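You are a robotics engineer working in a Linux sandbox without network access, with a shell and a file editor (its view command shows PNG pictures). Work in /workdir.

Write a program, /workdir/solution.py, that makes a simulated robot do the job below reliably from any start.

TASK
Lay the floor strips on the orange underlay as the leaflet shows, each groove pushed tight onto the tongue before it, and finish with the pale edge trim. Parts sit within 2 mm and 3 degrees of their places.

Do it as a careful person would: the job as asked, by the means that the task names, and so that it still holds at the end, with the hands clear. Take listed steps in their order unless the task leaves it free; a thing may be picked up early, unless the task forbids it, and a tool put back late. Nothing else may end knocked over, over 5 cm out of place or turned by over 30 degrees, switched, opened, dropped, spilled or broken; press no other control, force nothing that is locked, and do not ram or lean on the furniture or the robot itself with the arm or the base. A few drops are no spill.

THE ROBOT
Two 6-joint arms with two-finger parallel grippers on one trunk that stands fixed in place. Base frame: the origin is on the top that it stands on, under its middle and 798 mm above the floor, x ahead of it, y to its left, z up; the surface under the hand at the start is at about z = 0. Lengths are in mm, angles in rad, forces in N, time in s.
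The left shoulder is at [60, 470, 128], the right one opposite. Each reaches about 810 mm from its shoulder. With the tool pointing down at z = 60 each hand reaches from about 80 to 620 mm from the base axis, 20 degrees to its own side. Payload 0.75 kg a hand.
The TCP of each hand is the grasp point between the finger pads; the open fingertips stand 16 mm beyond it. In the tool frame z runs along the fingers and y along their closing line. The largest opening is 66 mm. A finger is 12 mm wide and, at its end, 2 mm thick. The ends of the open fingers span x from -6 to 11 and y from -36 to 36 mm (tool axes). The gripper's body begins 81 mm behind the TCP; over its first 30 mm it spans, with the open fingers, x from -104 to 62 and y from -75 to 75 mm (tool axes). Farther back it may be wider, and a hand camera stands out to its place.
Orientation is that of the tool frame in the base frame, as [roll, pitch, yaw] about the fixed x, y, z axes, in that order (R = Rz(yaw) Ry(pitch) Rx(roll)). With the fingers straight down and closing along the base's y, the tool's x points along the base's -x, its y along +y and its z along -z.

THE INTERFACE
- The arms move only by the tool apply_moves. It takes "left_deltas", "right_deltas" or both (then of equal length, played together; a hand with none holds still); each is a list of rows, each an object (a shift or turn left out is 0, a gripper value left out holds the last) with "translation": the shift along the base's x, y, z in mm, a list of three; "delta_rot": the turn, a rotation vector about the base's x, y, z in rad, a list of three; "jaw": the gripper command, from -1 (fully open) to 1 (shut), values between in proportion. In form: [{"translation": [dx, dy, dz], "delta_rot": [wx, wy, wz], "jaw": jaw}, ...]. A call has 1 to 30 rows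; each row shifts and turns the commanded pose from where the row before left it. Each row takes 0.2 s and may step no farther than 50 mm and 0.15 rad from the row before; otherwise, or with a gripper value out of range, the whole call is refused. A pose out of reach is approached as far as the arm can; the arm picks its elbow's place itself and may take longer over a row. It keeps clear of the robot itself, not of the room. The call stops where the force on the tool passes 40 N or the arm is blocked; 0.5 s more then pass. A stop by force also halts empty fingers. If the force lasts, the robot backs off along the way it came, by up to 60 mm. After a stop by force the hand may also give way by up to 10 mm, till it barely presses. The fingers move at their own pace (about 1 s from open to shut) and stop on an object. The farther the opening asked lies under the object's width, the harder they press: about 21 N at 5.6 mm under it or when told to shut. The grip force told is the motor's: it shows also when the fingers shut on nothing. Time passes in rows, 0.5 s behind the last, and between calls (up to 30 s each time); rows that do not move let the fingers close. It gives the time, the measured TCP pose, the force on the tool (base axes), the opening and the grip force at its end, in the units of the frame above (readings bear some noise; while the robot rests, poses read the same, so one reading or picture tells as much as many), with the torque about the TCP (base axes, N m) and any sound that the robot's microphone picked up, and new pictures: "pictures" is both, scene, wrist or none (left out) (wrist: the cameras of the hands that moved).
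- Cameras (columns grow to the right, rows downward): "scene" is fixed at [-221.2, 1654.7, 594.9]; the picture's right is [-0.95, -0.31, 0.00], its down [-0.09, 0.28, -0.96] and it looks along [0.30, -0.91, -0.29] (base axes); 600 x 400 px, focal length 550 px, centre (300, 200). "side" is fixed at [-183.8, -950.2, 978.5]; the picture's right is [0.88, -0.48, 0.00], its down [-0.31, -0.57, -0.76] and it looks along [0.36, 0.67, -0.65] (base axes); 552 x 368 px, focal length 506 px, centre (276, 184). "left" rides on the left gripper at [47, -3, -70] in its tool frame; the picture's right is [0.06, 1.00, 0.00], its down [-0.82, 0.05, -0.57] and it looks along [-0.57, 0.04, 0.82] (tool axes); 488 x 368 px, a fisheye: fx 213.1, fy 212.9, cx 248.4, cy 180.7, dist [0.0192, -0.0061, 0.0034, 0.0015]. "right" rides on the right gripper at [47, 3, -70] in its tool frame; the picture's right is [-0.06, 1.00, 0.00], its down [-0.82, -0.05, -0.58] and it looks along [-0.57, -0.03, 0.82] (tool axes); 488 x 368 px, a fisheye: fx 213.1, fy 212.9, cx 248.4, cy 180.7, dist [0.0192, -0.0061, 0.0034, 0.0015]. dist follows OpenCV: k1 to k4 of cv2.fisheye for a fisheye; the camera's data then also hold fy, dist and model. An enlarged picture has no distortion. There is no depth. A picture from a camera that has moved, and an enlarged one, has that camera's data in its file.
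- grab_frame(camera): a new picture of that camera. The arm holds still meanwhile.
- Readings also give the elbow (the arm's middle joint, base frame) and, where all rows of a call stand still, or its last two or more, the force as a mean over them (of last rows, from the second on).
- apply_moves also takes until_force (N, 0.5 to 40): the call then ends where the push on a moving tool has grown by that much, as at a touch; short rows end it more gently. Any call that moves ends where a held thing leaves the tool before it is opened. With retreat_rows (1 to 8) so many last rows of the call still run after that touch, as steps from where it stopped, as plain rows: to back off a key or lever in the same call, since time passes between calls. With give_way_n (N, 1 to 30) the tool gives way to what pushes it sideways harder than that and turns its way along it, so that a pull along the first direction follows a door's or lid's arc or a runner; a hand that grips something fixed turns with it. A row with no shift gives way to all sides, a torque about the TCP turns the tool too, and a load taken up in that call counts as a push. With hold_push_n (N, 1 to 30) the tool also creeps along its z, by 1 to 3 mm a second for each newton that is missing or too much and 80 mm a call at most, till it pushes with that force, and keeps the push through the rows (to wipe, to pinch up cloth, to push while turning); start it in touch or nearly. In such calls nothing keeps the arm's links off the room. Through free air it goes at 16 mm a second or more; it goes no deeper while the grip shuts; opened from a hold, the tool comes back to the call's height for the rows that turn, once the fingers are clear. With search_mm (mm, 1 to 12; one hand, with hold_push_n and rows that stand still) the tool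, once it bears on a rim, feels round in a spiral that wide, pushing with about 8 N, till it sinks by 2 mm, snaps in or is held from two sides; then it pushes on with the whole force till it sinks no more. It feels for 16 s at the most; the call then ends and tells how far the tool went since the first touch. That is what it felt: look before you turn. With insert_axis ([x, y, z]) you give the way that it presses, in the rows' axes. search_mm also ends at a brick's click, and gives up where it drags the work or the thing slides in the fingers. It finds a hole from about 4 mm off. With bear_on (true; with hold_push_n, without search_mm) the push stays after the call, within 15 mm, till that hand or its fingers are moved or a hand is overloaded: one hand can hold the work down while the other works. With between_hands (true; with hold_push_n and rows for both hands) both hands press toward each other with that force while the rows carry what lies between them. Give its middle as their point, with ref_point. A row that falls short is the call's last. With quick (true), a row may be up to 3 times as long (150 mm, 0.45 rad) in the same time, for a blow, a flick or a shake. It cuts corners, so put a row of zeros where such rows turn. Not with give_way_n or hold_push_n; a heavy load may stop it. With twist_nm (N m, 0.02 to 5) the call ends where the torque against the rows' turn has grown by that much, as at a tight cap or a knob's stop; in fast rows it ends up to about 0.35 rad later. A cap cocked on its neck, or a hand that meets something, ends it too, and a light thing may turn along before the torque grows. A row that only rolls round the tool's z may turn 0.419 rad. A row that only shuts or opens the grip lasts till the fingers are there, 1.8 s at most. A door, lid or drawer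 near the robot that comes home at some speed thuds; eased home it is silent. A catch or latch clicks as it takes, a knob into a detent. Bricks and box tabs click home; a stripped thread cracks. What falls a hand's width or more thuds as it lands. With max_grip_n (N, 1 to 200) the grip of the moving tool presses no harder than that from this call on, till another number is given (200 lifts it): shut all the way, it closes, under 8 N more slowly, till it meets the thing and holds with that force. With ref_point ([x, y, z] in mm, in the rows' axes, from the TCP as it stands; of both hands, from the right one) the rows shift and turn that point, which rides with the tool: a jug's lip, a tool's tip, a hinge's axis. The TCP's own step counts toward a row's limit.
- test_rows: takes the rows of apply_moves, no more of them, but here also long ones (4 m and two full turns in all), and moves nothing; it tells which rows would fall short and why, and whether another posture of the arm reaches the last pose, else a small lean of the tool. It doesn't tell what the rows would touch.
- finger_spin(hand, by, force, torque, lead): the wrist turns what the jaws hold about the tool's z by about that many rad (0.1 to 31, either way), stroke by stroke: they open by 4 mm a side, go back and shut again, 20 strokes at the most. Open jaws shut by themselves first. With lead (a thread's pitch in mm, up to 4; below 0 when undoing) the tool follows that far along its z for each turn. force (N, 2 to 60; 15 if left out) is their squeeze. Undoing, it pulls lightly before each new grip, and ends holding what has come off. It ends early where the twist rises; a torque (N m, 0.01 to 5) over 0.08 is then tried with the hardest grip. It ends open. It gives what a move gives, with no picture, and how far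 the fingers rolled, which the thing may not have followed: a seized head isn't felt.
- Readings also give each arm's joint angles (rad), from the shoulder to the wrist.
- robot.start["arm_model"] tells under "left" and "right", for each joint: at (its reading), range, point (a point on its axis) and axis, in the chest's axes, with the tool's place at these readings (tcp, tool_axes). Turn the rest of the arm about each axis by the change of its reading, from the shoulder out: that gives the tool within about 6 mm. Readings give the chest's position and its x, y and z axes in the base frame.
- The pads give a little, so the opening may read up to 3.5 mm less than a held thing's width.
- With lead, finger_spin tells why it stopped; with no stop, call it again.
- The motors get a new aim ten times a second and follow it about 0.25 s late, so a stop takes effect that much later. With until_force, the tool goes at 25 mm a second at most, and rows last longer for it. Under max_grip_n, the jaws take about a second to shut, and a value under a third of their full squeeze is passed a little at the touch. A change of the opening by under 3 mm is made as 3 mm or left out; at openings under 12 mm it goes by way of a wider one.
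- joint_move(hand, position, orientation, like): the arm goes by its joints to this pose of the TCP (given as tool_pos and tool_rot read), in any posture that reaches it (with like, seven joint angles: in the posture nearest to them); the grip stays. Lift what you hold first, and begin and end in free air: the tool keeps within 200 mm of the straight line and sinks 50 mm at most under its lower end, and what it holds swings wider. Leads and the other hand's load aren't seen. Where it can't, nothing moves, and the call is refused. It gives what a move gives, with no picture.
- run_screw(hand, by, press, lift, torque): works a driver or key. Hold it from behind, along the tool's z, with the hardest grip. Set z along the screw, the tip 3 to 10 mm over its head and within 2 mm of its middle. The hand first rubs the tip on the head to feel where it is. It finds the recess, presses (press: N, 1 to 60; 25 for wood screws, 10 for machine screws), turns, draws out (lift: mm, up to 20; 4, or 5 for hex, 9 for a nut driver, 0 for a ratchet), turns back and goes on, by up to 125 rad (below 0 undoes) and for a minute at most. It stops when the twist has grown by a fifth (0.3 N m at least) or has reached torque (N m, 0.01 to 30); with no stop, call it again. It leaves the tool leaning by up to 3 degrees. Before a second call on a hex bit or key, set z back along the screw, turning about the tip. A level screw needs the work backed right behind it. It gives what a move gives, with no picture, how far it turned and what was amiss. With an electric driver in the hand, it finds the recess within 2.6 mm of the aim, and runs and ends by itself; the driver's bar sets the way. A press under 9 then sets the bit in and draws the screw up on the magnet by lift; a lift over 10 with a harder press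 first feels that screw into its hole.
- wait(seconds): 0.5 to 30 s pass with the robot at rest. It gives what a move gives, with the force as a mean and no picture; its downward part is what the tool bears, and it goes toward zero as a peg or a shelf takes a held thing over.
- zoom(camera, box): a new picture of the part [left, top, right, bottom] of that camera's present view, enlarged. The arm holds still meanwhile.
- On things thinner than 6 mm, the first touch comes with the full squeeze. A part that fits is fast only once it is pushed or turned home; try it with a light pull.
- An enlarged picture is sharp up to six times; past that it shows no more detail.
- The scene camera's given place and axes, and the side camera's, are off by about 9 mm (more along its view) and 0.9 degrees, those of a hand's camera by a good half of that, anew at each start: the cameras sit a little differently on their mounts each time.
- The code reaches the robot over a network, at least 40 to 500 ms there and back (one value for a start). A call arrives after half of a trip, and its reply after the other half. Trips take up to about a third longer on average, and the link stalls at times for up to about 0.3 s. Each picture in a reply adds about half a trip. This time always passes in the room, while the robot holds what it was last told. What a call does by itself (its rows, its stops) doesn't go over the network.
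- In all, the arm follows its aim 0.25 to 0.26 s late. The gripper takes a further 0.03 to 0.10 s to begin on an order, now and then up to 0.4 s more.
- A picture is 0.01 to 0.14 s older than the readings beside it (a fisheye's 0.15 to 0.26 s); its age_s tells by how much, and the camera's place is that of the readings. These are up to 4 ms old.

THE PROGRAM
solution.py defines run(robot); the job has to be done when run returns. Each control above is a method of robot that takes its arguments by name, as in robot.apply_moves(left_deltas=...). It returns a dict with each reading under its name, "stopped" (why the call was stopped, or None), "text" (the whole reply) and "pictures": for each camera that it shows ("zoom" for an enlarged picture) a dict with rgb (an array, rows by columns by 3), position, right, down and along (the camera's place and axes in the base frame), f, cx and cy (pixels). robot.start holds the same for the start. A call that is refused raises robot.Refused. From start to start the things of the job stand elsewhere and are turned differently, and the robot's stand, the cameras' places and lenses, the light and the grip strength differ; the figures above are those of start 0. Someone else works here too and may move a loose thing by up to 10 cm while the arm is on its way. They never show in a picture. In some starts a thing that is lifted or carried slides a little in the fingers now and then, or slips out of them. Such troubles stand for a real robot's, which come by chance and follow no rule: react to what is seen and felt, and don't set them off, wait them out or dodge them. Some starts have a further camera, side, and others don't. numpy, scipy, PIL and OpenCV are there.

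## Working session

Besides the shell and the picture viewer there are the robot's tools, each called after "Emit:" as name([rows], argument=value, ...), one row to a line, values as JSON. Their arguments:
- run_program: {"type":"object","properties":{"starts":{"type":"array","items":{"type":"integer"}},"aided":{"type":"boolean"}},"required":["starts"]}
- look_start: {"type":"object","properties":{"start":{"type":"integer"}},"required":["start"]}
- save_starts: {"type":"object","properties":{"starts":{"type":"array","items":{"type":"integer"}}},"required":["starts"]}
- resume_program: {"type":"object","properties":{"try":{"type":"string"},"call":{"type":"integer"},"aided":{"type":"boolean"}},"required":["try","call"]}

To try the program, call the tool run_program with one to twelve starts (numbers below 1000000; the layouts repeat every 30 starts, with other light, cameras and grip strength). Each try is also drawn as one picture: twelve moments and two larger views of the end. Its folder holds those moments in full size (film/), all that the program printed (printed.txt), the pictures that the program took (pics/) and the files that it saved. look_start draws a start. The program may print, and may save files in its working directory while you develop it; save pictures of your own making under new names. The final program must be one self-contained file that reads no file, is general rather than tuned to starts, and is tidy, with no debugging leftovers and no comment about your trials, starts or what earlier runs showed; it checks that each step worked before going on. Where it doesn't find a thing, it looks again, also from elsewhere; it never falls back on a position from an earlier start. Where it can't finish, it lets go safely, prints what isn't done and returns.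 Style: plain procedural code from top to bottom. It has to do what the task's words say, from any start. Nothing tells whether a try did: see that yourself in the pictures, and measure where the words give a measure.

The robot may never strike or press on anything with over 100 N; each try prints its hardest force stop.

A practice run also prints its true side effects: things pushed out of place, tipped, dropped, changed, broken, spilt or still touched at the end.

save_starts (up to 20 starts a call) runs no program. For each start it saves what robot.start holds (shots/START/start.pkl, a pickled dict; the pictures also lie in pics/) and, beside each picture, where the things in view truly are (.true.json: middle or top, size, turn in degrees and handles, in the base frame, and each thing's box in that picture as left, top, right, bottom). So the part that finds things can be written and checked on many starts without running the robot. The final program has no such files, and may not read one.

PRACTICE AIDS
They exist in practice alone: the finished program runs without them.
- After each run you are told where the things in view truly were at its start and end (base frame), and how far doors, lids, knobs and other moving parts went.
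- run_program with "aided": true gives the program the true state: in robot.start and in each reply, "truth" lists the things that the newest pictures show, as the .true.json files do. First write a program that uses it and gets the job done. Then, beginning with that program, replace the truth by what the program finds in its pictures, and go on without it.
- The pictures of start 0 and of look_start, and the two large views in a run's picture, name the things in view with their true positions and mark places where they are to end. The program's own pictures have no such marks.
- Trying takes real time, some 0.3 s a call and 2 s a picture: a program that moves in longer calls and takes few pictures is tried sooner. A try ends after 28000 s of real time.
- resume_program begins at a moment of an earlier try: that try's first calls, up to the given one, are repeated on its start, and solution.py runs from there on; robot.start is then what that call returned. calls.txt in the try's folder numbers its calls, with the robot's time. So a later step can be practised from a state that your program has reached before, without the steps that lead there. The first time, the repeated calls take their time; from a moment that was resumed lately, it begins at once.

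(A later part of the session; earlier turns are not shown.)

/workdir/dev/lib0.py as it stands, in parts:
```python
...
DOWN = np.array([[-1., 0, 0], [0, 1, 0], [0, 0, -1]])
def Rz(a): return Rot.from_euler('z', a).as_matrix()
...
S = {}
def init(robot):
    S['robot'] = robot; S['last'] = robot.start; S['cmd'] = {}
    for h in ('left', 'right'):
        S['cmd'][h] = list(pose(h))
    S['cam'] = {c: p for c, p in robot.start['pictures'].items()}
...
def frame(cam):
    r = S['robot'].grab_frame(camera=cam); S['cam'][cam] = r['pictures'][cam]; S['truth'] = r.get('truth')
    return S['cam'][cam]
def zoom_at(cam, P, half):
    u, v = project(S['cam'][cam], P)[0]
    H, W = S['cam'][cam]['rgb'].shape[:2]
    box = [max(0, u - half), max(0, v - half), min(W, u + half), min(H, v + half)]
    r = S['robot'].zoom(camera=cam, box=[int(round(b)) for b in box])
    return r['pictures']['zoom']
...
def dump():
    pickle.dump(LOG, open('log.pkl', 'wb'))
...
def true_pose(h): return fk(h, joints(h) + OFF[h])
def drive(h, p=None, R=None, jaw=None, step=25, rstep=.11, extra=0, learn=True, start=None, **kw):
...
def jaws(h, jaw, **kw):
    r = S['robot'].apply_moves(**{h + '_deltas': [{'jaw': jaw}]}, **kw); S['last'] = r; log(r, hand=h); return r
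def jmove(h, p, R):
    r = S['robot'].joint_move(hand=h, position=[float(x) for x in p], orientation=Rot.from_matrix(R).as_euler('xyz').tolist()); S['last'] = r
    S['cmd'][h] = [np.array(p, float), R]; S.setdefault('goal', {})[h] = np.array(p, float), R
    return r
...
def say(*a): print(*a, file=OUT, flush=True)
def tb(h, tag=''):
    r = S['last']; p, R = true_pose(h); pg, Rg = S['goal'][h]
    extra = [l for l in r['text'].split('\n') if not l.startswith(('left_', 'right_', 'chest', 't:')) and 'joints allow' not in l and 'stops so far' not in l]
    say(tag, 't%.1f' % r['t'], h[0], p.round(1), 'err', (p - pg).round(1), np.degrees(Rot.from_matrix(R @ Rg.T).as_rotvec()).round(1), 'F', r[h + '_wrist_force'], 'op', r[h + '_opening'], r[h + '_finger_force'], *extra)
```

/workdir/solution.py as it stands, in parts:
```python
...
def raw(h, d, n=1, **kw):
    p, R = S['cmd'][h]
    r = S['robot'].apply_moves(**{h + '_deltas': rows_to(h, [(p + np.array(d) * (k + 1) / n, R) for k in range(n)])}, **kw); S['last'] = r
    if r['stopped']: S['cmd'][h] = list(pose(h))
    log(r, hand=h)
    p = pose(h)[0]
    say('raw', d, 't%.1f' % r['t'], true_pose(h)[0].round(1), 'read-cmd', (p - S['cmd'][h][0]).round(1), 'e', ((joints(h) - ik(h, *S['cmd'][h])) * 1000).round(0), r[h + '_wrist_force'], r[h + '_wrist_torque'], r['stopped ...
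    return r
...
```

```bash
cd /workdir && cat > dev/e6.py <<'EOF'
def things(name):
    return [t for t in S['truth'] if name in t['name']]
def near(name, p):
    return min(things(name), key=lambda t: np.hypot(t['centre'][0] - p[0], t['centre'][1] - p[1]))
def show(h, p, name='long'):
    frame(h); t = near(name, p); b = things('bay')
    say('   TRUTH', t['centre'], t['yaw'], t['tilt'], t['foot_top_z'], 'bay', [(x['centre'], x['yaw']) for x in b])
    return t
def run(robot):
    init(robot); h = 'right'
    r = jmove('left', [250, 330, 200], DOWN)
    r = jmove(h, [290, -243, 130], DOWN)
    drive(h, [290, -243, 70], DOWN, extra=3); tb(h)
    t = show(h, [290, -243])
    for k in range(2):
        c = t['centre']; R = Rz(np.radians(t['yaw'] + 90)) @ DOWN
        drive(h, [c[0], c[1], 60], R, extra=2); tb(h)
        t = show(h, c)
    drive(h, [c[0], c[1], 45], R); tb(h)
    r = raw(h, [0, 0, -30], 6, until_force=8); say(r['text'])
    frame(h)
    jaws(h, 1); tb(h, 'shut')
    show(h, c)
    drive(h, [c[0], c[1], 100], extra=2); tb(h)
    show(h, c)
    R = Rz(np.pi / 2) @ DOWN
    drive(h, [385, -90, 100], R); tb(h)
    drive(h, [385, -90, 65], R, extra=2); tb(h)
    show(h, [385, -90])
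    r = raw(h, [0, 0, -30], 6, until_force=8)
    show(h, [385, -90])
    p = true_pose(h)[0]; S['goal'][h] = p, R; z = p[2] + 1.5
    drive(h, [385, -93, z], learn=False, start=True); tb(h, 'side')
    for y in range(-96, -116, -3):
        drive(h, [385, y, z], learn=False, start=True); tb(h, 'side')
    show(h, [385, -90])
    drive(h, [385, -103, z], learn=False, start=True); tb(h)
    for x in range(388, 420, 3):
        r = drive(h, [x, -103, z], learn=False, start=True); tb(h, 'fwd')
        if r['stopped']: break
    show(h, [385, -90])
    drive(h, [400, -103, z], learn=False, start=True); tb(h)
    show(h, [385, -90])
    jaws(h, -0.7); tb(h, 'open')
    drive(h, [400, -103, 80], extra=2); tb(h)
    t = show(h, [385, -90])
    drive(h, [352, -101, 80], DOWN, jaw=-1, extra=3); tb(h)
    drive(h, [352, -101, 55]); tb(h)
    drive(h, [352, -101, 49], extra=2); tb(h)
    show(h, [385, -90])
    for x in list(range(360, 385, 6)) + list(range(386, 412, 2)):
        r = drive(h, [x, -101, 49], learn=False, start=True); tb(h, 'push')
        if x in (378, 386, 392, 400, 410): show(h, [420, -100])
        if r['stopped']: break
    drive(h, [370, -101, 50], learn=False); tb(h)
    drive(h, [400, -101, 90], jaw=-1, extra=3); tb(h)
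    show(h, [420, -100])
    dump()
EOF
cat dev/lib0.py dev/e6.py > solution.py
```

```text
(no output)
```

Emit:
run_program(starts=[2], aided=true)

```text
start 2: the program crashed; ended at 10 s after 9 calls; force stops 0; side effects: none; picture: runs/011_start2/film.png
truly, at the start (base frame, mm): sample bay middle [351.0, -30.0, 36.0], turned -90.0 degrees; long floor strip middle [290.0, -243.0, 17.0], turned -92.0 degrees; long floor strip middle [290.0, -323.0, 17.0], turned -89.0 degrees; short floor strip middle [326.0, 257.0, 17.0], turned 56.0 degrees; long floor strip middle [279.0, -462.0, 16.0], turned 5.0 degrees; short floor strip middle [470.0, 248.0, 17.0], turned -70.0 degrees; long floor strip middle [460.0, -243.0, 17.0], turned -89.0 degrees; long floor strip middle [460.0, -323.0, 17.0], turned -92.0 degrees; short floor strip middle [446.0, 424.0, 13.0], turned 105.0 degrees; long floor strip middle [528.0, -472.0, 14.0], turned -97.0 degrees; short floor strip middle [285.0, 391.0, 17.0], turned -38.0 degrees; pale edge trim middle [365.0, 175.0, 17.0], turned -90.0 degrees; grey work board middle [495.0, -30.0, 5.0], turned -90.0 degrees; leaflet middle [684.0, -30.0, 142.0], turned -90.0 degrees
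truly, at the end (base frame, mm): sample bay middle [351.0, -30.0, 36.0], turned -90.0 degrees; long floor strip middle [290.0, -243.0, 17.0], turned -92.0 degrees; long floor strip middle [290.0, -323.0, 17.0], turned -89.0 degrees; short floor strip middle [326.0, 257.0, 17.0], turned 56.0 degrees; long floor strip middle [279.0, -462.0, 16.0], turned 5.0 degrees; short floor strip middle [470.0, 248.0, 17.0], turned -70.0 degrees; long floor strip middle [460.0, -243.0, 17.0], turned -89.0 degrees; long floor strip middle [460.0, -323.0, 17.0], turned -92.0 degrees; short floor strip middle [446.0, 424.0, 13.0], turned 105.0 degrees; long floor strip middle [528.0, -472.0, 14.0], turned -97.0 degrees; short floor strip middle [285.0, 391.0, 17.0], turned -38.0 degrees; pale edge trim middle [365.0, 175.0, 17.0], turned -90.0 degrees; grey work board middle [495.0, -30.0, 5.0], turned -90.0 degrees; leaflet middle [684.0, -30.0, 142.0], turned -90.0 degrees
Traceback (most recent call last):
  File "solution.py", line 157, in run
    r = raw(h, [0, 0, -30], 6, until_force=8); say(r['text'])
        ^^^
NameError: name 'raw' is not defined
```

```bash
cd /workdir && head -3 dev/e5.py && sed -n '1,/^def run/p' dev/e5.py | head -n -1 >> dev/lib0.py && cat dev/lib0.py dev/e6.py > solution.py && python3 -m pyflakes solution.py 2>/dev/null; cat runs/011_start2/out.txt
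```

```text
def raw(h, d, n=1, **kw):
    p, R = S['cmd'][h]
    r = S['robot'].apply_moves(**{h + '_deltas': rows_to(h, [(p + np.array(d) * (k + 1) / n, R) for k in range(n)])}, **kw); S['last'] = r
 t5.5 r [ 288.4 -245.1   70.7] err [-1.6 -2.1  0.7] [-0.1  0.2 -0.2] F [-0.1, 0.5, 2.4] op 66.0 0.1
   TRUTH [290.0, -243.0, 17.0] -92.0 0 [9.0, 24.0] bay [([351.0, -30.0, 36.0], -90.0)]
 t7.3 r [ 288.7 -243.8   60.2] err [-1.3 -0.8  0.2] [-0.2  0.3  0.3] F [-0.6, 0.2, 3.8] op 66.0 0.1
   TRUTH [290.0, -243.0, 17.0] -92.0 0 [9.0, 24.0] bay [([351.0, -30.0, 36.0], -90.0)]
 t9.0 r [ 290.2 -243.    60.2] err [ 0.2 -0.   0.2] [ 0.1 -0.2 -0.2] F [-2.0, -1.5, 0.6] op 66.0 0.1
   TRUTH [290.0, -243.0, 17.0] -92.0 0 [9.0, 24.0] bay [([351.0, -30.0, 36.0], -90.0)]
 t10.3 r [ 290.7 -243.2   44. ] err [ 0.7 -0.2 -1. ] [ 0.1 -0.1  0.2] F [0.3, 0.5, 2.0] op 66.0 0.1
```

Emit:
run_program(starts=[2], aided=true)

```text
start 2: the program ran to its end; ended at 80 s after 77 calls; force stops 0; side effects: none; picture: runs/012_start2/film.png
truly, at the start (base frame, mm): sample bay middle [351.0, -30.0, 36.0], turned -90.0 degrees; long floor strip middle [290.0, -243.0, 17.0], turned -92.0 degrees; long floor strip middle [290.0, -323.0, 17.0], turned -89.0 degrees; short floor strip middle [326.0, 257.0, 17.0], turned 56.0 degrees; long floor strip middle [279.0, -462.0, 16.0], turned 5.0 degrees; short floor strip middle [470.0, 248.0, 17.0], turned -70.0 degrees; long floor strip middle [460.0, -243.0, 17.0], turned -89.0 degrees; long floor strip middle [460.0, -323.0, 17.0], turned -92.0 degrees; short floor strip middle [446.0, 424.0, 13.0], turned 105.0 degrees; long floor strip middle [528.0, -472.0, 14.0], turned -97.0 degrees; short floor strip middle [285.0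, 391.0, 17.0], turned -38.0 degrees; pale edge trim middle [365.0, 175.0, 17.0], turned -90.0 degrees; grey work board middle [495.0, -30.0, 5.0], turned -90.0 degrees; leaflet middle [684.0, -30.0, 142.0], turned -90.0 degrees
truly, at the end (base frame, mm): sample bay middle [353.0, -29.0, 36.0], turned -89.0 degrees; long floor strip middle [421.0, -94.0, 40.0], turned 1.0 degrees; long floor strip middle [290.0, -323.0, 17.0], turned -89.0 degrees; short floor strip middle [326.0, 257.0, 17.0], turned 56.0 degrees; long floor strip middle [279.0, -462.0, 16.0], turned 5.0 degrees; short floor strip middle [470.0, 248.0, 17.0], turned -70.0 degrees; long floor strip middle [460.0, -243.0, 17.0], turned -89.0 degrees; long floor strip middle [460.0, -323.0, 17.0], turned -92.0 degrees; short floor strip middle [446.0, 424.0, 13.0], turned 105.0 degrees; long floor strip middle [528.0, -472.0, 14.0], turned -97.0 degrees; short floor strip middle [285.0, 391.0, 17.0], turned -38.0 degrees; pale edge trim middle [365.0, 175.0, 17.0], turned -90.0 degrees; grey work board middle [495.0, -30.0, 5.0], turned -90.0 degrees; leaflet middle [684.0, -30.0, 142.0], turned -90.0 degrees
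```

```bash
cd /workdir && cut -c1-190 runs/012_start2/out.txt; ls runs/012_start2/pics | grep png
```

```text
 t5.5 r [ 288.4 -245.1   70.7] err [-1.6 -2.1  0.7] [-0.1  0.2 -0.2] F [-0.1, 0.5, 2.4] op 66.0 0.1
   TRUTH [290.0, -243.0, 17.0] -92.0 0 [9.0, 24.0] bay [([351.0, -30.0, 36.0], -90.0)]
 t7.3 r [ 288.7 -243.8   60.2] err [-1.3 -0.8  0.2] [-0.2  0.3  0.3] F [-0.6, 0.2, 3.8] op 66.0 0.1
   TRUTH [290.0, -243.0, 17.0] -92.0 0 [9.0, 24.0] bay [([351.0, -30.0, 36.0], -90.0)]
 t9.0 r [ 290.2 -243.    60.2] err [ 0.2 -0.   0.2] [ 0.1 -0.2 -0.2] F [-2.0, -1.5, 0.6] op 66.0 0.1
   TRUTH [290.0, -243.0, 17.0] -92.0 0 [9.0, 24.0] bay [([351.0, -30.0, 36.0], -90.0)]
 t10.3 r [ 290.7 -243.2   44. ] err [ 0.7 -0.2 -1. ] [ 0.1 -0.1  0.2] F [0.3, 0.5, 2.0] op 66.0 0.1
raw [0, 0, -30] t12.3 [ 289.  -244.7   23.9] read-cmd [0. 0. 0.] e [0. 0. 0. 0. 0. 0.] [-0.4, -0.7, -1.0] [0.11, -0.15, 0.0] stopped in row 6 (right hand): the force on the tool changed by a
t: 12.3
left_tool_pos: [250.2, 329.7, 194.9]
left_tool_rot: [3.127, -0.016, 3.141]
left_wrist_force: [-0.5, 0.7, -1.4]
left_wrist_torque: [-0.09, -0.05, -0.04]
left_opening: 66.0
left_finger_force: 0.1
left_joint angles: [0.637, -0.386, 0.0, 2.068, -0.002, 1.48, 0.637]
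left_elbow: [14.1, 504.0, 427.9]
right_tool_pos: [289.4, -241.5, 25.6]
right_tool_rot: [3.122, 0.011, 3.089]
right_wrist_force: [-0.4, -0.7, -1.0]
right_wrist_torque: [0.11, -0.15, 0.0]
right_opening: 66.0
right_finger_force: 0.0
right_joint angles: [0.78, 0.108, 0.0, 2.169, 0.007, 0.845, 0.827]
right_elbow: [125.0, -406.1, 420.1]
right joints allow a turn about the tool's z of: [2.094, -3.84]
chest position: [-0.1, 0.1, 128.1]
chest axes: [[1.0, 0.0, 0.0], [0.0, 1.0, 0.0], [0.0, 0.0, 1.0]]
stopped in row 6 (right hand): the force on the tool changed by as much as was asked; the commanded pose now lies on the row's line, as far along as the tool got
shut t14.6 r [ 287.9 -245.3   24. ] err [ -2.1  -2.3 -21. ] [-0.4  0.5 -0. ] F [-0.2, -0.6, 0.5] op 49.0 32.5
   TRUTH [289.0, -246.0, 17.0] -92.0 0 [9.0, 24.0] bay [([351.0, -30.0, 36.0], -90.0)]
 t16.9 r [ 291.9 -241.2  106.4] err [1.9 1.8 6.4] [-0.   0.   0.1] F [-0.8, 0.2, -4.5] op 49.0 32.3
   TRUTH [293.0, -241.0, 99.0] -91.0 1 [91.0, 107.0] bay [([351.0, -30.0, 36.0], -90.0)]
 t21.0 r [385.3 -89.9  99.5] err [ 0.3  0.1 -0.5] [-0.1  0.3  0.1] F [-4.8, -6.6, -2.4] op 49.0 32.3
 t22.6 r [384.8 -89.3  67.2] err [-0.2  0.7  2.2] [0.1 0.3 0.3] F [0.9, -0.1, 2.3] op 49.0 32.1
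   TRUTH [386.0, -89.0, 61.0] 1.0 1 [52.0, 70.0] bay [([351.0, -30.0, 36.0], -90.0)]
raw [0, 0, -30] t25.2 [385.2 -89.5  46.8] read-cmd [0. 0. 0.] e [0. 0. 0. 0. 0. 0.] [-3.7, -5.8, -1.8] [0.17, -0.11, -0.02] stopped in row 6 (right hand): the force on the tool changed by as
   TRUTH [386.0, -89.0, 41.0] 1.0 1 [32.0, 49.0] bay [([351.0, -30.0, 36.0], -90.0)]
side t26.5 r [384.4 -92.3  53.8] err [-0.6  0.7  5.6] [ 0.3 -0.4  0. ] F [5.1, 6.9, -1.6] op 48.9 32.5
side t27.5 r [384.7 -94.6  54. ] err [-0.3  1.4  5.8] [ 0.3 -0.4  0.1] F [4.7, 7.0, -1.5] op 48.9 32.2
side t28.4 r [385.5 -97.   55.2] err [0.5 2.  6.9] [ 0.3 -0.4  0.1] F [5.8, 6.4, -0.9] op 48.9 32.9
side t29.4 r [ 385.5 -100.7   55.9] err [0.5 1.3 7.6] [ 0.3 -0.4  0.1] F [5.5, 6.9, -0.6] op 48.9 33.4
side t30.3 r [ 385.8 -103.3   55.4] err [0.8 1.7 7.1] [ 0.3 -0.4  0. ] F [4.7, 6.9, -0.8] op 48.9 33.0
side t31.3 r [ 385.5 -105.7   55. ] err [0.5 2.3 6.8] [ 0.3 -0.4  0. ] F [4.9, 6.2, -0.7] op 48.9 32.6
side t32.2 r [ 385.7 -108.1   54.9] err [0.7 2.9 6.7] [ 0.4 -0.4  0. ] F [5.8, 6.9, -0.9] op 48.9 33.0
side t33.2 r [ 386.5 -111.8   54.2] err [1.5 2.2 6. ] [ 0.5 -0.5  0.1] F [6.3, 7.2, -1.0] op 48.9 32.3
   TRUTH [387.0, -111.0, 48.0] 1.0 0 [40.0, 56.0] bay [([351.0, -30.0, 36.0], -90.0)]
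 t34.5 r [ 385.3 -100.5   54.3] err [0.3 2.5 6. ] [ 0.6 -0.5  0.1] F [-4.2, -5.7, -0.5] op 48.9 32.2
fwd t35.5 r [ 389.2 -101.4   54.8] err [1.2 1.6 6.5] [ 0.6 -0.4  0.1] F [-5.6, -5.0, -0.7] op 48.9 32.1
fwd t36.4 r [ 392.4 -101.5   54.5] err [1.4 1.5 6.3] [ 0.6 -0.4  0.1] F [-5.2, -5.4, -1.4] op 48.9 32.5
fwd t37.4 r [ 395.2 -101.5   54.2] err [1.2 1.5 6. ] [ 0.6 -0.4  0. ] F [-5.1, -5.4, -1.0] op 48.9 32.6
fwd t38.4 r [ 397.5 -101.4   53.6] err [0.5 1.6 5.4] [ 0.6 -0.4  0.1] F [-5.4, -4.7, -1.3] op 48.9 32.5
fwd t39.3 r [ 400.5 -101.3   53.4] err [0.5 1.7 5.1] [ 0.6 -0.4  0.1] F [-6.4, -5.3, -1.0] op 48.9 32.6
fwd t40.3 r [ 403.2 -101.4   53.9] err [0.2 1.6 5.6] [ 0.6 -0.4  0.1] F [-5.8, -5.0, -1.3] op 48.9 32.7
fwd t41.3 r [ 406.  -101.5   53.2] err [0.  1.5 4.9] [ 0.7 -0.4  0.1] F [-6.5, -5.7, -0.8] op 48.9 32.9
fwd t42.3 r [ 409.8 -100.9   53.4] err [0.8 2.1 5.2] [ 0.7 -0.4 -0. ] F [-6.8, -5.5, -1.7] op 48.9 32.5
fwd t43.2 r [ 409.8 -100.4   53.5] err [-2.2  2.6  5.3] [ 0.5 -0.1 -0. ] F [-7.4, -5.8, -0.7] op 48.9 32.7
fwd t44.2 r [409.8 -99.2  53.4] err [-5.2  3.8  5.2] [0.6 0.3 0. ] F [-10.9, -7.9, -0.7] op 48.9 31.9
fwd t45.1 r [410.1 -98.   53. ] err [-7.9  5.   4.8] [0.4 0.7 0.1] F [-12.8, -8.7, 0.3] op 48.9 32.7
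   TRUTH [411.0, -97.0, 47.0] 1.0 1 [39.0, 56.0] bay [([351.0, -30.0, 36.0], -90.0)]
 t46.5 r [401.  -97.5  53.2] err [1.  5.5 4.9] [ 0.6 -0.1  0. ] F [6.4, 6.4, -1.0] op 48.9 33.0
   TRUTH [401.0, -97.0, 47.0] 1.0 1 [39.0, 56.0] bay [([351.0, -30.0, 36.0], -90.0)]
open t48.3 r [400.1 -97.9  54.2] err [0.1 5.1 5.9] [ 0.6 -0.2  0.1] F [4.7, 5.9, -1.4] op 55.9 0.0
 t49.9 r [403.2 -99.8  86. ] err [3.2 3.2 6. ] [ 0.6 -0.7  0.2] F [-0.1, 0.7, -3.2] op 55.9 0.1
   TRUTH [402.0, -97.0, 40.0] 0.0 0 [32.0, 47.0] bay [([351.0, -30.0, 36.0], -90.0)]
 t54.6 r [351.4 -96.9  87.5] err [-0.6  4.1  7.5] [-0.3 -0.6  0.1] F [5.9, 6.5, -0.8] op 65.9 0.1
 t55.7 r [350.3 -99.7  59.1] err [-1.7  1.3  4.1] [-0.3 -0.6  0.1] F [0.7, 1.0, 2.5] op 65.9 0.1
 t57.1 r [351.1 -99.8  52.2] err [-0.9  1.2  3.2] [-0.3 -0.7  0.1] F [-0.4, 0.5, 2.3] op 65.9 0.0
   TRUTH [402.0, -97.0, 40.0] 0.0 0 [32.0, 47.0] bay [([351.0, -30.0, 36.0], -90.0)]
push t58.4 r [ 358.6 -102.5   51.3] err [-1.4 -1.5  2.3] [-0.4 -0.4  0.1] F [-4.2, -5.7, -0.2] op 65.9 0.1
push t59.4 r [ 365.2 -102.3   52. ] err [-0.8 -1.3  3. ] [-0.7 -0.3  0.2] F [-3.9, -4.6, 0.3] op 65.9 0.0
push t60.3 r [ 371.3 -102.    51.6] err [-0.7 -1.   2.6] [-0.7 -0.2  0.1] F [-5.1, -5.7, -0.6] op 65.9 0.1
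push t61.3 r [ 377.6 -101.7   51. ] err [-0.4 -0.7  2. ] [-0.7 -0.2  0.1] F [-5.5, -4.4, 0.3] op 65.9 0.0
   TRUTH [407.0, -97.0, 40.0] 1.0 0 [32.0, 47.0] bay [([351.0, -30.0, 36.0], -90.0)]
push t62.6 r [ 384.1 -102.6   51.1] err [ 0.1 -1.6  2.1] [-0.5 -0.2  0.2] F [-5.5, -5.8, -0.4] op 65.9 0.0
push t63.5 r [ 386.4 -102.4   50.9] err [ 0.4 -1.4  1.9] [-0.6 -0.1  0.2] F [-5.0, -4.8, -0.5] op 65.9 0.0
   TRUTH [415.0, -97.0, 40.0] 1.0 0 [32.0, 47.0] bay [([351.0, -30.0, 36.0], -90.0)]
push t64.9 r [ 388.6 -101.6   51.3] err [ 0.6 -0.6  2.3] [-0.6 -0.1  0.2] F [-5.9, -4.9, -0.2] op 65.9 0.1
push t65.8 r [ 389.  -101.2   50.8] err [-1.  -0.2  1.8] [-0.5  0.1  0.1] F [-7.5, -5.3, 0.9] op 66.0 0.4
push t66.8 r [ 389.  -100.9   50.7] err [-3.   0.1  1.7] [-0.8  0.3  0.1] F [-8.6, -7.2, 0.4] op 66.0 0.3
   TRUTH [418.0, -96.0, 40.0] 0.0 0 [32.0, 47.0] bay [([351.0, -30.0, 36.0], -90.0)]
push t68.1 r [ 389.1 -100.9   50.6] err [-4.9  0.1  1.6] [-0.8  0.5 -0.1] F [-10.3, -7.3, 2.0] op 66.0 0.3
push t69.1 r [ 389.2 -100.4   50.5] err [-6.8  0.6  1.5] [-0.9  0.7 -0.1] F [-12.0, -8.1, 1.3] op 66.0 0.2
push t70.0 r [389.2 -99.6  50.2] err [-8.8  1.4  1.2] [-0.9  0.9 -0.2] F [-14.3, -9.1, 1.8] op 66.0 0.1
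push t71.0 r [389.4 -98.2  49.8] err [-10.6   2.8   0.8] [-0.9  1.2 -0.4] F [-17.0, -10.1, 3.4] op 66.0 0.1
   TRUTH [418.0, -96.0, 39.0] 0.0 0 [32.0, 47.0] bay [([351.0, -30.0, 36.0], -90.0)]
push t72.3 r [389.6 -97.8  49.8] err [-12.4   3.2   0.8] [-1.   1.5 -0.4] F [-18.6, -11.8, 3.4] op 65.9 0.0
push t73.3 r [389.6 -97.6  50.1] err [-14.4   3.4   1.1] [-1.2  1.7 -0.3] F [-21.3, -13.7, 4.3] op 65.8 0.1
push t74.2 r [390.7 -96.7  50.1] err [-15.3   4.3   1.1] [-1.1  1.8 -0.2] F [-21.5, -13.7, 4.0] op 66.0 0.0
push t75.2 r [391.8 -96.   50.2] err [-16.2   5.    1.2] [-1.1  1.8 -0.1] F [-23.3, -13.3, 4.4] op 65.9 0.0
push t76.1 r [393.  -95.4  50.1] err [-17.    5.6   1.1] [-1.   2.   0.1] F [-21.8, -10.7, 4.2] op 65.9 0.1
   TRUTH [421.0, -94.0, 39.0] 1.0 0 [32.0, 47.0] bay [([353.0, -29.0, 36.0], -89.0)]
 t77.4 r [370.2 -98.3  53.4] err [0.2 2.7 3.4] [-0.4 -0.8  0.1] F [4.4, 6.1, -0.7] op 65.9 0.0
 t79.2 r [ 399.1 -101.3   91.5] err [-0.9 -0.3  1.5] [-0.5 -0.1 -0.1] F [-4.8, -6.8, -1.3] op 65.9 0.1
   TRUTH [421.0, -94.0, 40.0] 1.0 0 [32.0, 47.0] bay [([353.0, -29.0, 36.0], -89.0)]
000_left.png
000_right.png
000_scene.png
000_side.png
005_right.png
007_right.png
009_right.png
013_right.png
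015_right.png
017_right.png
021_right.png
023_right.png
034_right.png
049_right.png
051_right.png
055_right.png
060_right.png
066_right.png
069_right.png
074_right.png
080_right.png
087_right.png
090_right.png
```

```bash
cd /workdir && python3 - <<'EOF'
import cv2,numpy as np
ims=[cv2.resize(cv2.imread(f'runs/012_start2/pics/{n}_right.png')[20:260,84:404],None,fx=2,fy=2,interpolation=cv2.INTER_CUBIC) for n in ('013','023','055','090')]
cv2.imwrite('v1.png',np.vstack([np.hstack(ims[:2]),np.hstack(ims[2:])]))
EOF
```

```text
(no output)
```

View /workdir/v1.png

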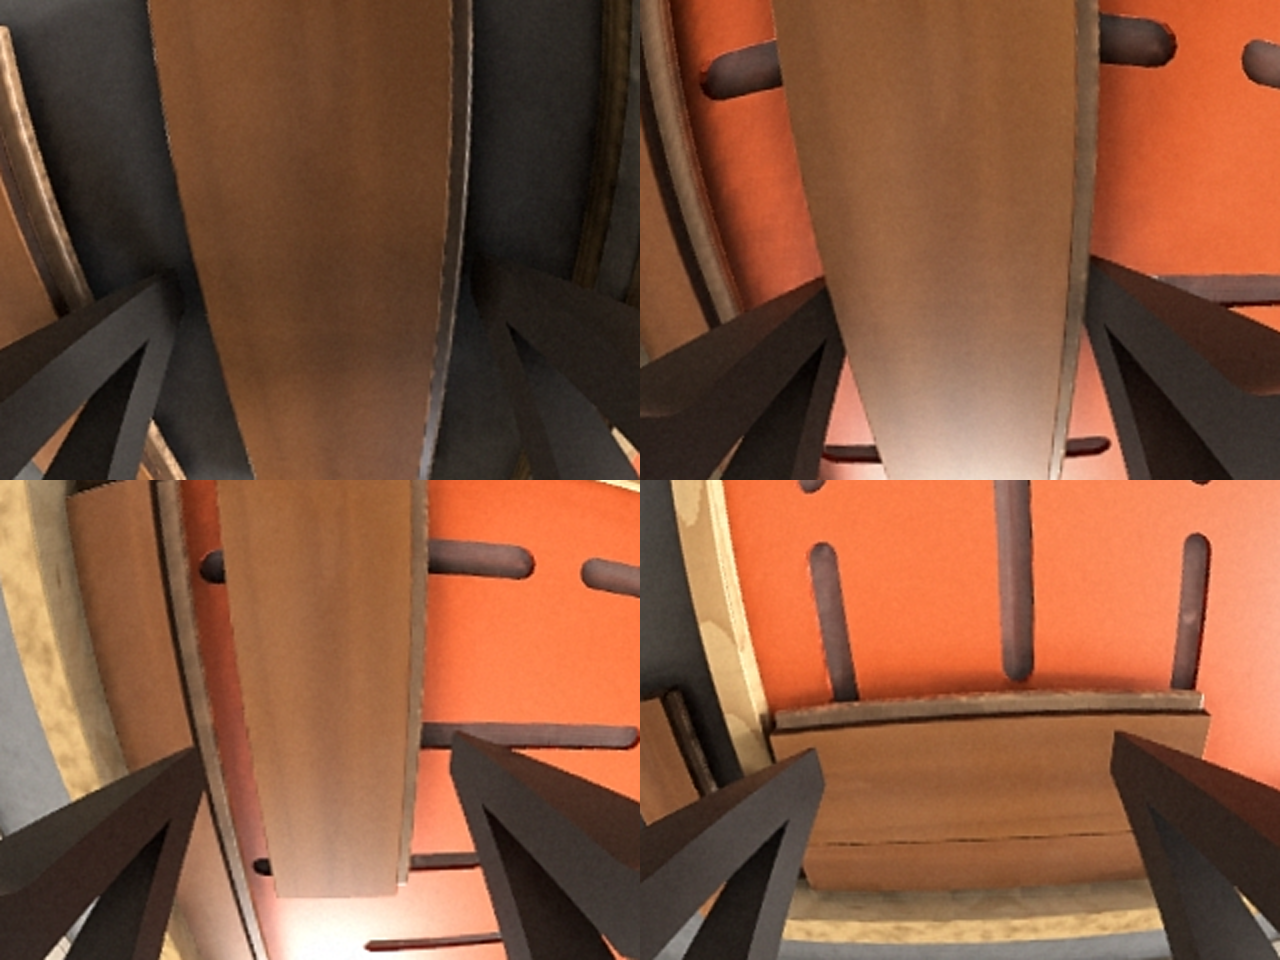

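```bash
cd /workdir && sed -n '58,70p' runs/012_start2/calls.txt | cut -c1-150; cat > dev/e7.py <<'EOF'
def things(name):
    return [t for t in S['truth'] if name in t['name']]
def near(name, p):
    return min(things(name), key=lambda t: np.hypot(t['centre'][0] - p[0], t['centre'][1] - p[1]))
def show(h, p, name='long'):
    frame(h); t = near(name, p); b = things('bay')
    say('   TRUTH', t['centre'], t['yaw'], t['tilt'], t['foot_top_z'], 'bay', [(x['centre'], x['yaw']) for x in b])
    return t
def run(robot):
    init(robot); h = 'right'
    raw(h, [-10, 0, 40], 2)
    jmove(h, [380, -100, 110], DOWN)
    R = Rz(0) @ DOWN
    drive(h, [420, -100, 80], R, jaw=1, extra=5); tb(h)
    show(h, [420, -100])
    drive(h, [420, -100, 68], learn=False); tb(h)
    for z in (66, 64, 62, 60, 58):
        drive(h, [420, -100, z], learn=False, start=True); tb(h, 'down')
    for y in range(-102, -113, -2):
        drive(h, [420, y, 58], learn=False, start=True); tb(h, 'drag')
        if y % 4 == 0: show(h, [420, -100])
    drive(h, [405, -140, 100], jaw=-1, extra=4); tb(h)
    show(h, [420, -100])
    zoom_at(h, [420, -171, 47], 40); zoom_at(h, [455, -171, 47], 40)
    drive(h, [420, -100, 80], R, jaw=1, extra=5); tb(h)
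    drive(h, [420, -100, 68], learn=False); tb(h)
    drive(h, [420, -100, 58], learn=False, start=True, step=3); tb(h)
    for y in (-98, -96, -94, -92):
        drive(h, [420, y, 58], learn=False, start=True); tb(h, 'drag')
        show(h, [420, -100])
    drive(h, [420, -100, 80], jaw=-1); tb(h)
    show(h, [420, -100])
    dump()
EOF
cat dev/lib0.py dev/e7.py > solution.py
```

```text
58 63.5 s apply_moves
59 63.8 s grab_frame
60 64.9 s apply_moves
61 65.8 s apply_moves
62 66.8 s apply_moves
63 67.0 s grab_frame
64 68.1 s apply_moves
65 69.1 s apply_moves
66 70.0 s apply_moves
67 71.0 s apply_moves
68 71.2 s grab_frame
69 72.3 s apply_moves
70 73.3 s apply_moves
```

Emit:
resume_program(try="runs/012_start2", call=63, aided=true)

```text
start 2: the program ran to its end; ended at 99 s after 36 calls; force stops 0; side effects: none; picture: runs/013_start2/film.png
truly, at the start (base frame, mm): sample bay middle [351.0, -30.0, 36.0], turned -90.0 degrees; long floor strip middle [290.0, -243.0, 17.0], turned -92.0 degrees; long floor strip middle [290.0, -323.0, 17.0], turned -89.0 degrees; short floor strip middle [326.0, 257.0, 17.0], turned 56.0 degrees; long floor strip middle [279.0, -462.0, 16.0], turned 5.0 degrees; short floor strip middle [470.0, 248.0, 17.0], turned -70.0 degrees; long floor strip middle [460.0, -243.0, 17.0], turned -89.0 degrees; long floor strip middle [460.0, -323.0, 17.0], turned -92.0 degrees; short floor strip middle [446.0, 424.0, 13.0], turned 105.0 degrees; long floor strip middle [528.0, -472.0, 14.0], turned -97.0 degrees; short floor strip middle [285.0, 391.0, 17.0], turned -38.0 degrees; pale edge trim middle [365.0, 175.0, 17.0], turned -90.0 degrees; grey work board middle [495.0, -30.0, 5.0], turned -90.0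 degrees; leaflet middle [684.0, -30.0, 142.0], turned -90.0 degrees
truly, at the end (base frame, mm): sample bay middle [351.0, -30.0, 36.0], turned -90.0 degrees; long floor strip middle [417.0, -101.0, 40.0], turned 0.0 degrees; long floor strip middle [290.0, -323.0, 17.0], turned -89.0 degrees; short floor strip middle [326.0, 257.0, 17.0], turned 56.0 degrees; long floor strip middle [279.0, -462.0, 16.0], turned 5.0 degrees; short floor strip middle [470.0, 248.0, 17.0], turned -70.0 degrees; long floor strip middle [460.0, -243.0, 17.0], turned -89.0 degrees; long floor strip middle [460.0, -323.0, 17.0], turned -92.0 degrees; short floor strip middle [446.0, 424.0, 13.0], turned 105.0 degrees; long floor strip middle [528.0, -472.0, 14.0], turned -97.0 degrees; short floor strip middle [285.0, 391.0, 17.0], turned -38.0 degrees; pale edge trim middle [365.0, 175.0, 17.0], turned -90.0 degrees; grey work board middle [495.0, -30.0, 5.0], turned -90.0 degrees; leaflet middle [684.0, -30.0, 142.0], turned -90.0 degrees
```

```bash
cd /workdir && cut -c1-150 runs/013_start2/out.txt; ls runs/013_start2/pics | grep png | tail -12
```

```text
raw [-10, 0, 40] t68.3 [ 382.6 -103.4   69.2] read-cmd [  3.9  -2.7 -21.5] e [-9. 46. -5. -2. -7. -9.] [1.2, -0.1, -2.9] [0.15, -0.1, 0.02] 
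 t71.5 r [420.7 -99.3  80. ] err [0.7 0.7 0. ] [ 0.4 -0.   0.1] F [-4.3, -4.5, -1.5] op 0.0 23.7
   TRUTH [418.0, -96.0, 40.0] 0.0 0 [32.0, 47.0] bay [([351.0, -30.0, 36.0], -90.0)]
 t72.8 r [ 419.5 -100.3   65.2] err [-0.5 -0.3 -2.8] [-0.2 -0.   0. ] F [0.8, 1.4, 2.2] op 0.0 23.0
down t73.8 r [ 419.  -100.7   64.1] err [-1.  -0.7 -1.9] [-0.2  0.   0. ] F [0.3, 0.0, 1.9] op 0.0 22.7
down t74.8 r [ 419.1 -101.    60.9] err [-0.9 -1.  -3.1] [-0.4  0.2  0. ] F [-2.6, -2.7, 0.7] op 0.0 23.1
down t75.7 r [ 419.6 -100.5   60.3] err [-0.4 -0.5 -1.7] [-0.3  0.1  0. ] F [-0.4, 0.5, 3.5] op 0.0 23.8
down t76.7 r [ 419.6 -100.4   60.2] err [-0.4 -0.4  0.2] [-0.2  0.   0. ] F [2.0, 1.2, 13.8] op 0.0 23.1
down t77.6 r [ 419.7 -100.2   60.2] err [-0.3 -0.2  2.2] [-0.1 -0.   0. ] F [0.3, 2.3, 16.0] op 0.0 23.2
drag t78.6 r [ 419.8 -100.6   60.6] err [-0.2  1.4  2.6] [ 0.4 -0.   0.2] F [5.8, 6.8, 2.2] op 0.0 23.7
drag t79.6 r [ 419.8 -102.7   60.5] err [-0.2  1.3  2.5] [0.3 0.1 0.2] F [5.4, 7.9, 2.4] op 0.0 22.9
   TRUTH [418.0, -96.0, 40.0] 0.0 0 [32.0, 47.0] bay [([351.0, -30.0, 36.0], -90.0)]
drag t80.9 r [ 419.5 -104.8   60.4] err [-0.5  1.2  2.4] [0.3 0.1 0.2] F [6.0, 8.3, 1.9] op 0.0 23.2
drag t81.9 r [ 419.2 -106.6   60.4] err [-0.8  1.4  2.4] [0.3 0.1 0.2] F [5.1, 6.6, 1.7] op 0.0 24.0
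   TRUTH [418.0, -97.0, 40.0] 0.0 0 [32.0, 47.0] bay [([351.0, -30.0, 36.0], -90.0)]
drag t83.2 r [ 420.  -109.    60.7] err [0.  1.  2.7] [0.3 0.2 0.2] F [5.6, 6.8, 2.9] op 0.0 23.7
drag t84.2 r [ 420.3 -111.1   60.5] err [0.3 0.9 2.5] [0.4 0.1 0.1] F [6.7, 7.0, 3.2] op 0.0 22.8
   TRUTH [418.0, -97.0, 40.0] 0.0 0 [32.0, 47.0] bay [([351.0, -30.0, 36.0], -90.0)]
 t86.7 r [ 405.3 -140.5   97.4] err [ 0.3 -0.5 -2.6] [-0.3  0.3  0.1] F [4.7, 6.1, 0.0] op 66.0 0.2
   TRUTH [418.0, -101.0, 40.0] 0.0 0 [32.0, 47.0] bay [([351.0, -30.0, 36.0], -90.0)]
 t90.0 r [420.8 -99.9  80.1] err [0.8 0.1 0.1] [-0.1 -0.  -0. ] F [-6.4, -5.8, -0.8] op 0.0 25.8
 t90.9 r [ 418.7 -102.    67.6] err [-1.3 -2.  -0.4] [-0.3  0.4  0. ] F [0.3, 0.7, 1.3] op 0.0 25.8
 t92.5 r [ 419.4 -101.2   59.8] err [-0.6 -1.2  1.8] [-0.2  0.3 -0. ] F [0.6, 1.5, 15.2] op 0.0 25.8
drag t93.4 r [420.1 -97.4  60.2] err [0.1 0.6 2.2] [-0.1 -0.1 -0.1] F [-5.6, -6.6, 2.9] op 0.0 25.9
   TRUTH [418.0, -99.0, 40.0] 0.0 0 [32.0, 47.0] bay [([351.0, -30.0, 36.0], -90.0)]
drag t94.8 r [421.5 -94.8  60.3] err [1.5 1.2 2.3] [ 0.1 -0.3 -0.1] F [-5.9, -6.5, 2.3] op 0.0 25.6
   TRUTH [418.0, -99.0, 40.0] 0.0 0 [32.0, 47.0] bay [([351.0, -30.0, 36.0], -90.0)]
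drag t96.1 r [422.1 -93.1  60.5] err [2.1 0.9 2.5] [ 0.1 -0.3 -0.1] F [-5.7, -6.3, 2.5] op 0.0 26.1
   TRUTH [418.0, -99.0, 40.0] 0.0 0 [32.0, 47.0] bay [([351.0, -30.0, 36.0], -90.0)]
drag t97.4 r [422.  -92.   60.2] err [ 2.  -0.   2.2] [ 0.  -0.4 -0.2] F [-5.4, -8.0, 2.2] op 0.0 25.8
   TRUTH [418.0, -99.0, 40.0] 0.0 0 [32.0, 47.0] bay [([351.0, -30.0, 36.0], -90.0)]
 t98.7 r [419.5 -98.5  76.9] err [-0.5  1.5 -3.1] [ 0.   0.  -0.2] F [5.9, 5.3, 0.2] op 47.8 1.2
   TRUTH [417.0, -101.0, 40.0] 0.0 0 [32.0, 47.0] bay [([351.0, -30.0, 36.0], -90.0)]
080_right.png
090_right.png
094_right.png
097_right.png
099_right.png
101_zoom.png
102_zoom.png
108_right.png
110_right.png
112_right.png
114_right.png
117_right.png
```

```bash
cd /workdir && python3 - <<'EOF'
import cv2,numpy as np
ims=[cv2.resize(cv2.imread(f'runs/013_start2/pics/{n}_zoom.png'),(600,600),interpolation=cv2.INTER_CUBIC) for n in ('101','102')]
cv2.imwrite('v1.png',np.hstack(ims))
EOF
```

```text
(no output)
```

View /workdir/v1.png

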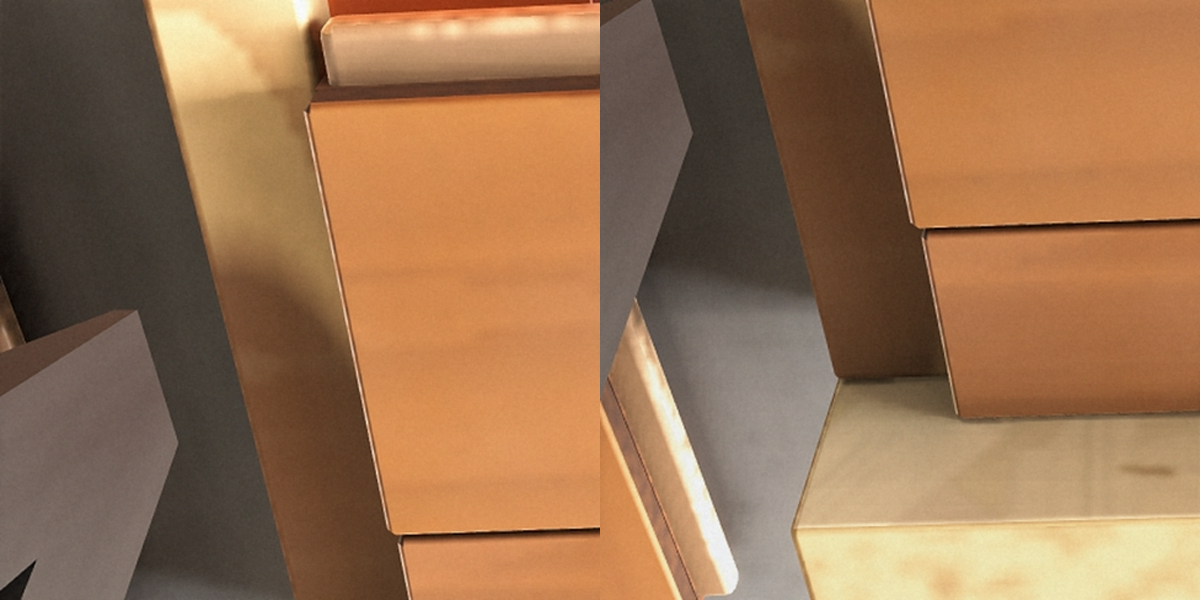

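```bash
cd /workdir && cat > dev/truth.py <<'EOF'
import json,glob
def things(s):
    T={}
    for f in glob.glob(f'/workdir/shots/{s}/pics/*.true.json'):
        for t in json.load(open(f))['things']: T[(t['name'],tuple(t['centre']))]=t
    return list(T.values())
EOF
python3 -c "
import sys; sys.path.insert(0,'dev')
from truth import things
for s in range(30):
    T=things(s);P=[t for t in T if 'strip' in t['name'] or 'trim' in t['name']]
    by=[t for t in T if 'leaf' in t['name']][0]['centre'][1]
    print(s,len(P),int(by),' '.join('%s(%d,%d,%d|%d,t%d)'%(t['name'][0],*t['centre'],t['yaw'],t['tilt']) for t in P if t['tilt']>0 or t['centre'][2]<16 or t['centre'][0]>510))
"; ls runs/004_start0/pics runs/005_start0/pics | grep zoom.png
```

```text
0 11 20 s(298,507,8|92,t0)
1 11 20 s(362,476,13|-8,t8) s(515,324,17|-173,t0)
2 11 -30 l(279,-462,16|5,t7) s(446,424,13|105,t9) l(528,-472,14|-97,t12)
3 11 -80 
4 11 -30 l(292,-463,16|171,t7) l(485,-470,15|47,t7) s(371,434,9|116,t3)
5 11 -30 l(285,-462,16|147,t7) s(335,414,14|106,t11) l(511,-203,17|-9,t0)
6 11 -30 s(345,429,12|-80,t12)
7 11 -30 s(284,429,13|-142,t8) s(431,469,8|-48,t0)
8 11 -30 s(337,416,13|-100,t13) l(516,-456,17|-138,t0) s(519,245,17|-136,t0)
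9 11 -30 l(558,-354,17|99,t0) s(325,421,13|79,t10) l(453,-462,16|-113,t10)
10 11 -80 s(316,360,15|36,t10) s(415,383,12|-146,t7)
11 11 -30 l(335,-462,16|-162,t7) s(435,423,13|-172,t9) s(322,414,13|-101,t13)
12 11 20 l(272,-425,15|128,t7) s(444,461,15|132,t10)
13 11 -30 l(490,-467,15|68,t10)
14 11 -30 s(482,435,12|-46,t7)
15 11 -130 s(316,327,13|9,t8) l(284,-571,15|27,t6)
16 11 -30 l(303,-472,15|59,t8) s(292,460,8|-56,t0)
17 11 -30 s(400,482,8|-43,t0) s(520,253,17|138,t0)
18 11 -80 l(296,-522,15|53,t8) s(514,131,17|-42,t0) p(479,352,16|-176,t4)
19 11 -80 s(309,377,10|101,t4) s(515,241,17|75,t0) s(412,433,8|-94,t0)
20 11 -30 s(312,441,8|-180,t0)
21 11 -30 l(291,-466,16|-18,t6) s(300,421,13|-6,t9) s(547,138,17|-174,t0) l(524,-445,17|-144,t0)
22 11 -30 s(285,424,13|167,t8)
23 11 -30 s(309,408,15|-171,t12) l(531,-437,17|128,t0) s(431,429,13|-154,t8)
24 11 -30 s(343,453,8|-47,t0)
25 11 -30 s(322,404,16|2,t14)
26 11 -30 s(355,420,13|-118,t10) l(440,-461,16|174,t7)
27 11 -30 l(556,-432,17|-179,t0) s(351,411,14|-75,t14)
28 11 -30 l(298,-471,15|-150,t6) s(293,440,8|-79,t0)
29 11 -30 s(286,421,13|112,t9)
001_zoom.png
002_zoom.png
003_zoom.png
004_zoom.png
005_zoom.png
007_zoom.png
008_zoom.png
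010_zoom.png
011_zoom.png
012_zoom.png
004_zoom.png
005_zoom.png
006_zoom.png
007_zoom.png
008_zoom.png
010_zoom.png
011_zoom.png
012_zoom.png
016_zoom.png
017_zoom.png
020_zoom.png
025_zoom.png
026_zoom.png
027_zoom.png
032_zoom.png
033_zoom.png
034_zoom.png
```

```bash
cd /workdir && python3 dev/sheet.py v1.png 4 n 240 runs/004_start0/pics/0*_zoom.png; cat dev/sheet.py
```

```text
import sys,glob
from PIL import Image, ImageDraw
def sheet(files,out,cols=3,rot=True,size=None):
    ims=[Image.open(f).convert('RGB') for f in files]
    if size: ims=[i.resize((size,int(size*i.size[1]/i.size[0])),Image.LANCZOS) for i in ims]
    w=max(i.size[0] for i in ims);h=max(i.size[1] for i in ims)
    W=Image.new('RGB',(w*min(cols,len(ims)),h*((len(ims)+cols-1)//cols)))
    for k,(i,f) in enumerate(zip(ims,files)):
        if rot: i=i.rotate(180)
        ImageDraw.Draw(i).text((3,3),f.split('/')[-1],fill=(255,255,0))
        W.paste(i,((k%cols)*w,(k//cols)*h))
    W.save(out)
if __name__=='__main__':
    a=sys.argv[1:]
    out=a[0];cols=int(a[1]);rot=a[2]=='r'
    size=None
    fs=a[3:]
    if fs[0].isdigit(): size=int(fs[0]); fs=fs[1:]
    sheet(fs,out,cols,rot,size)
```

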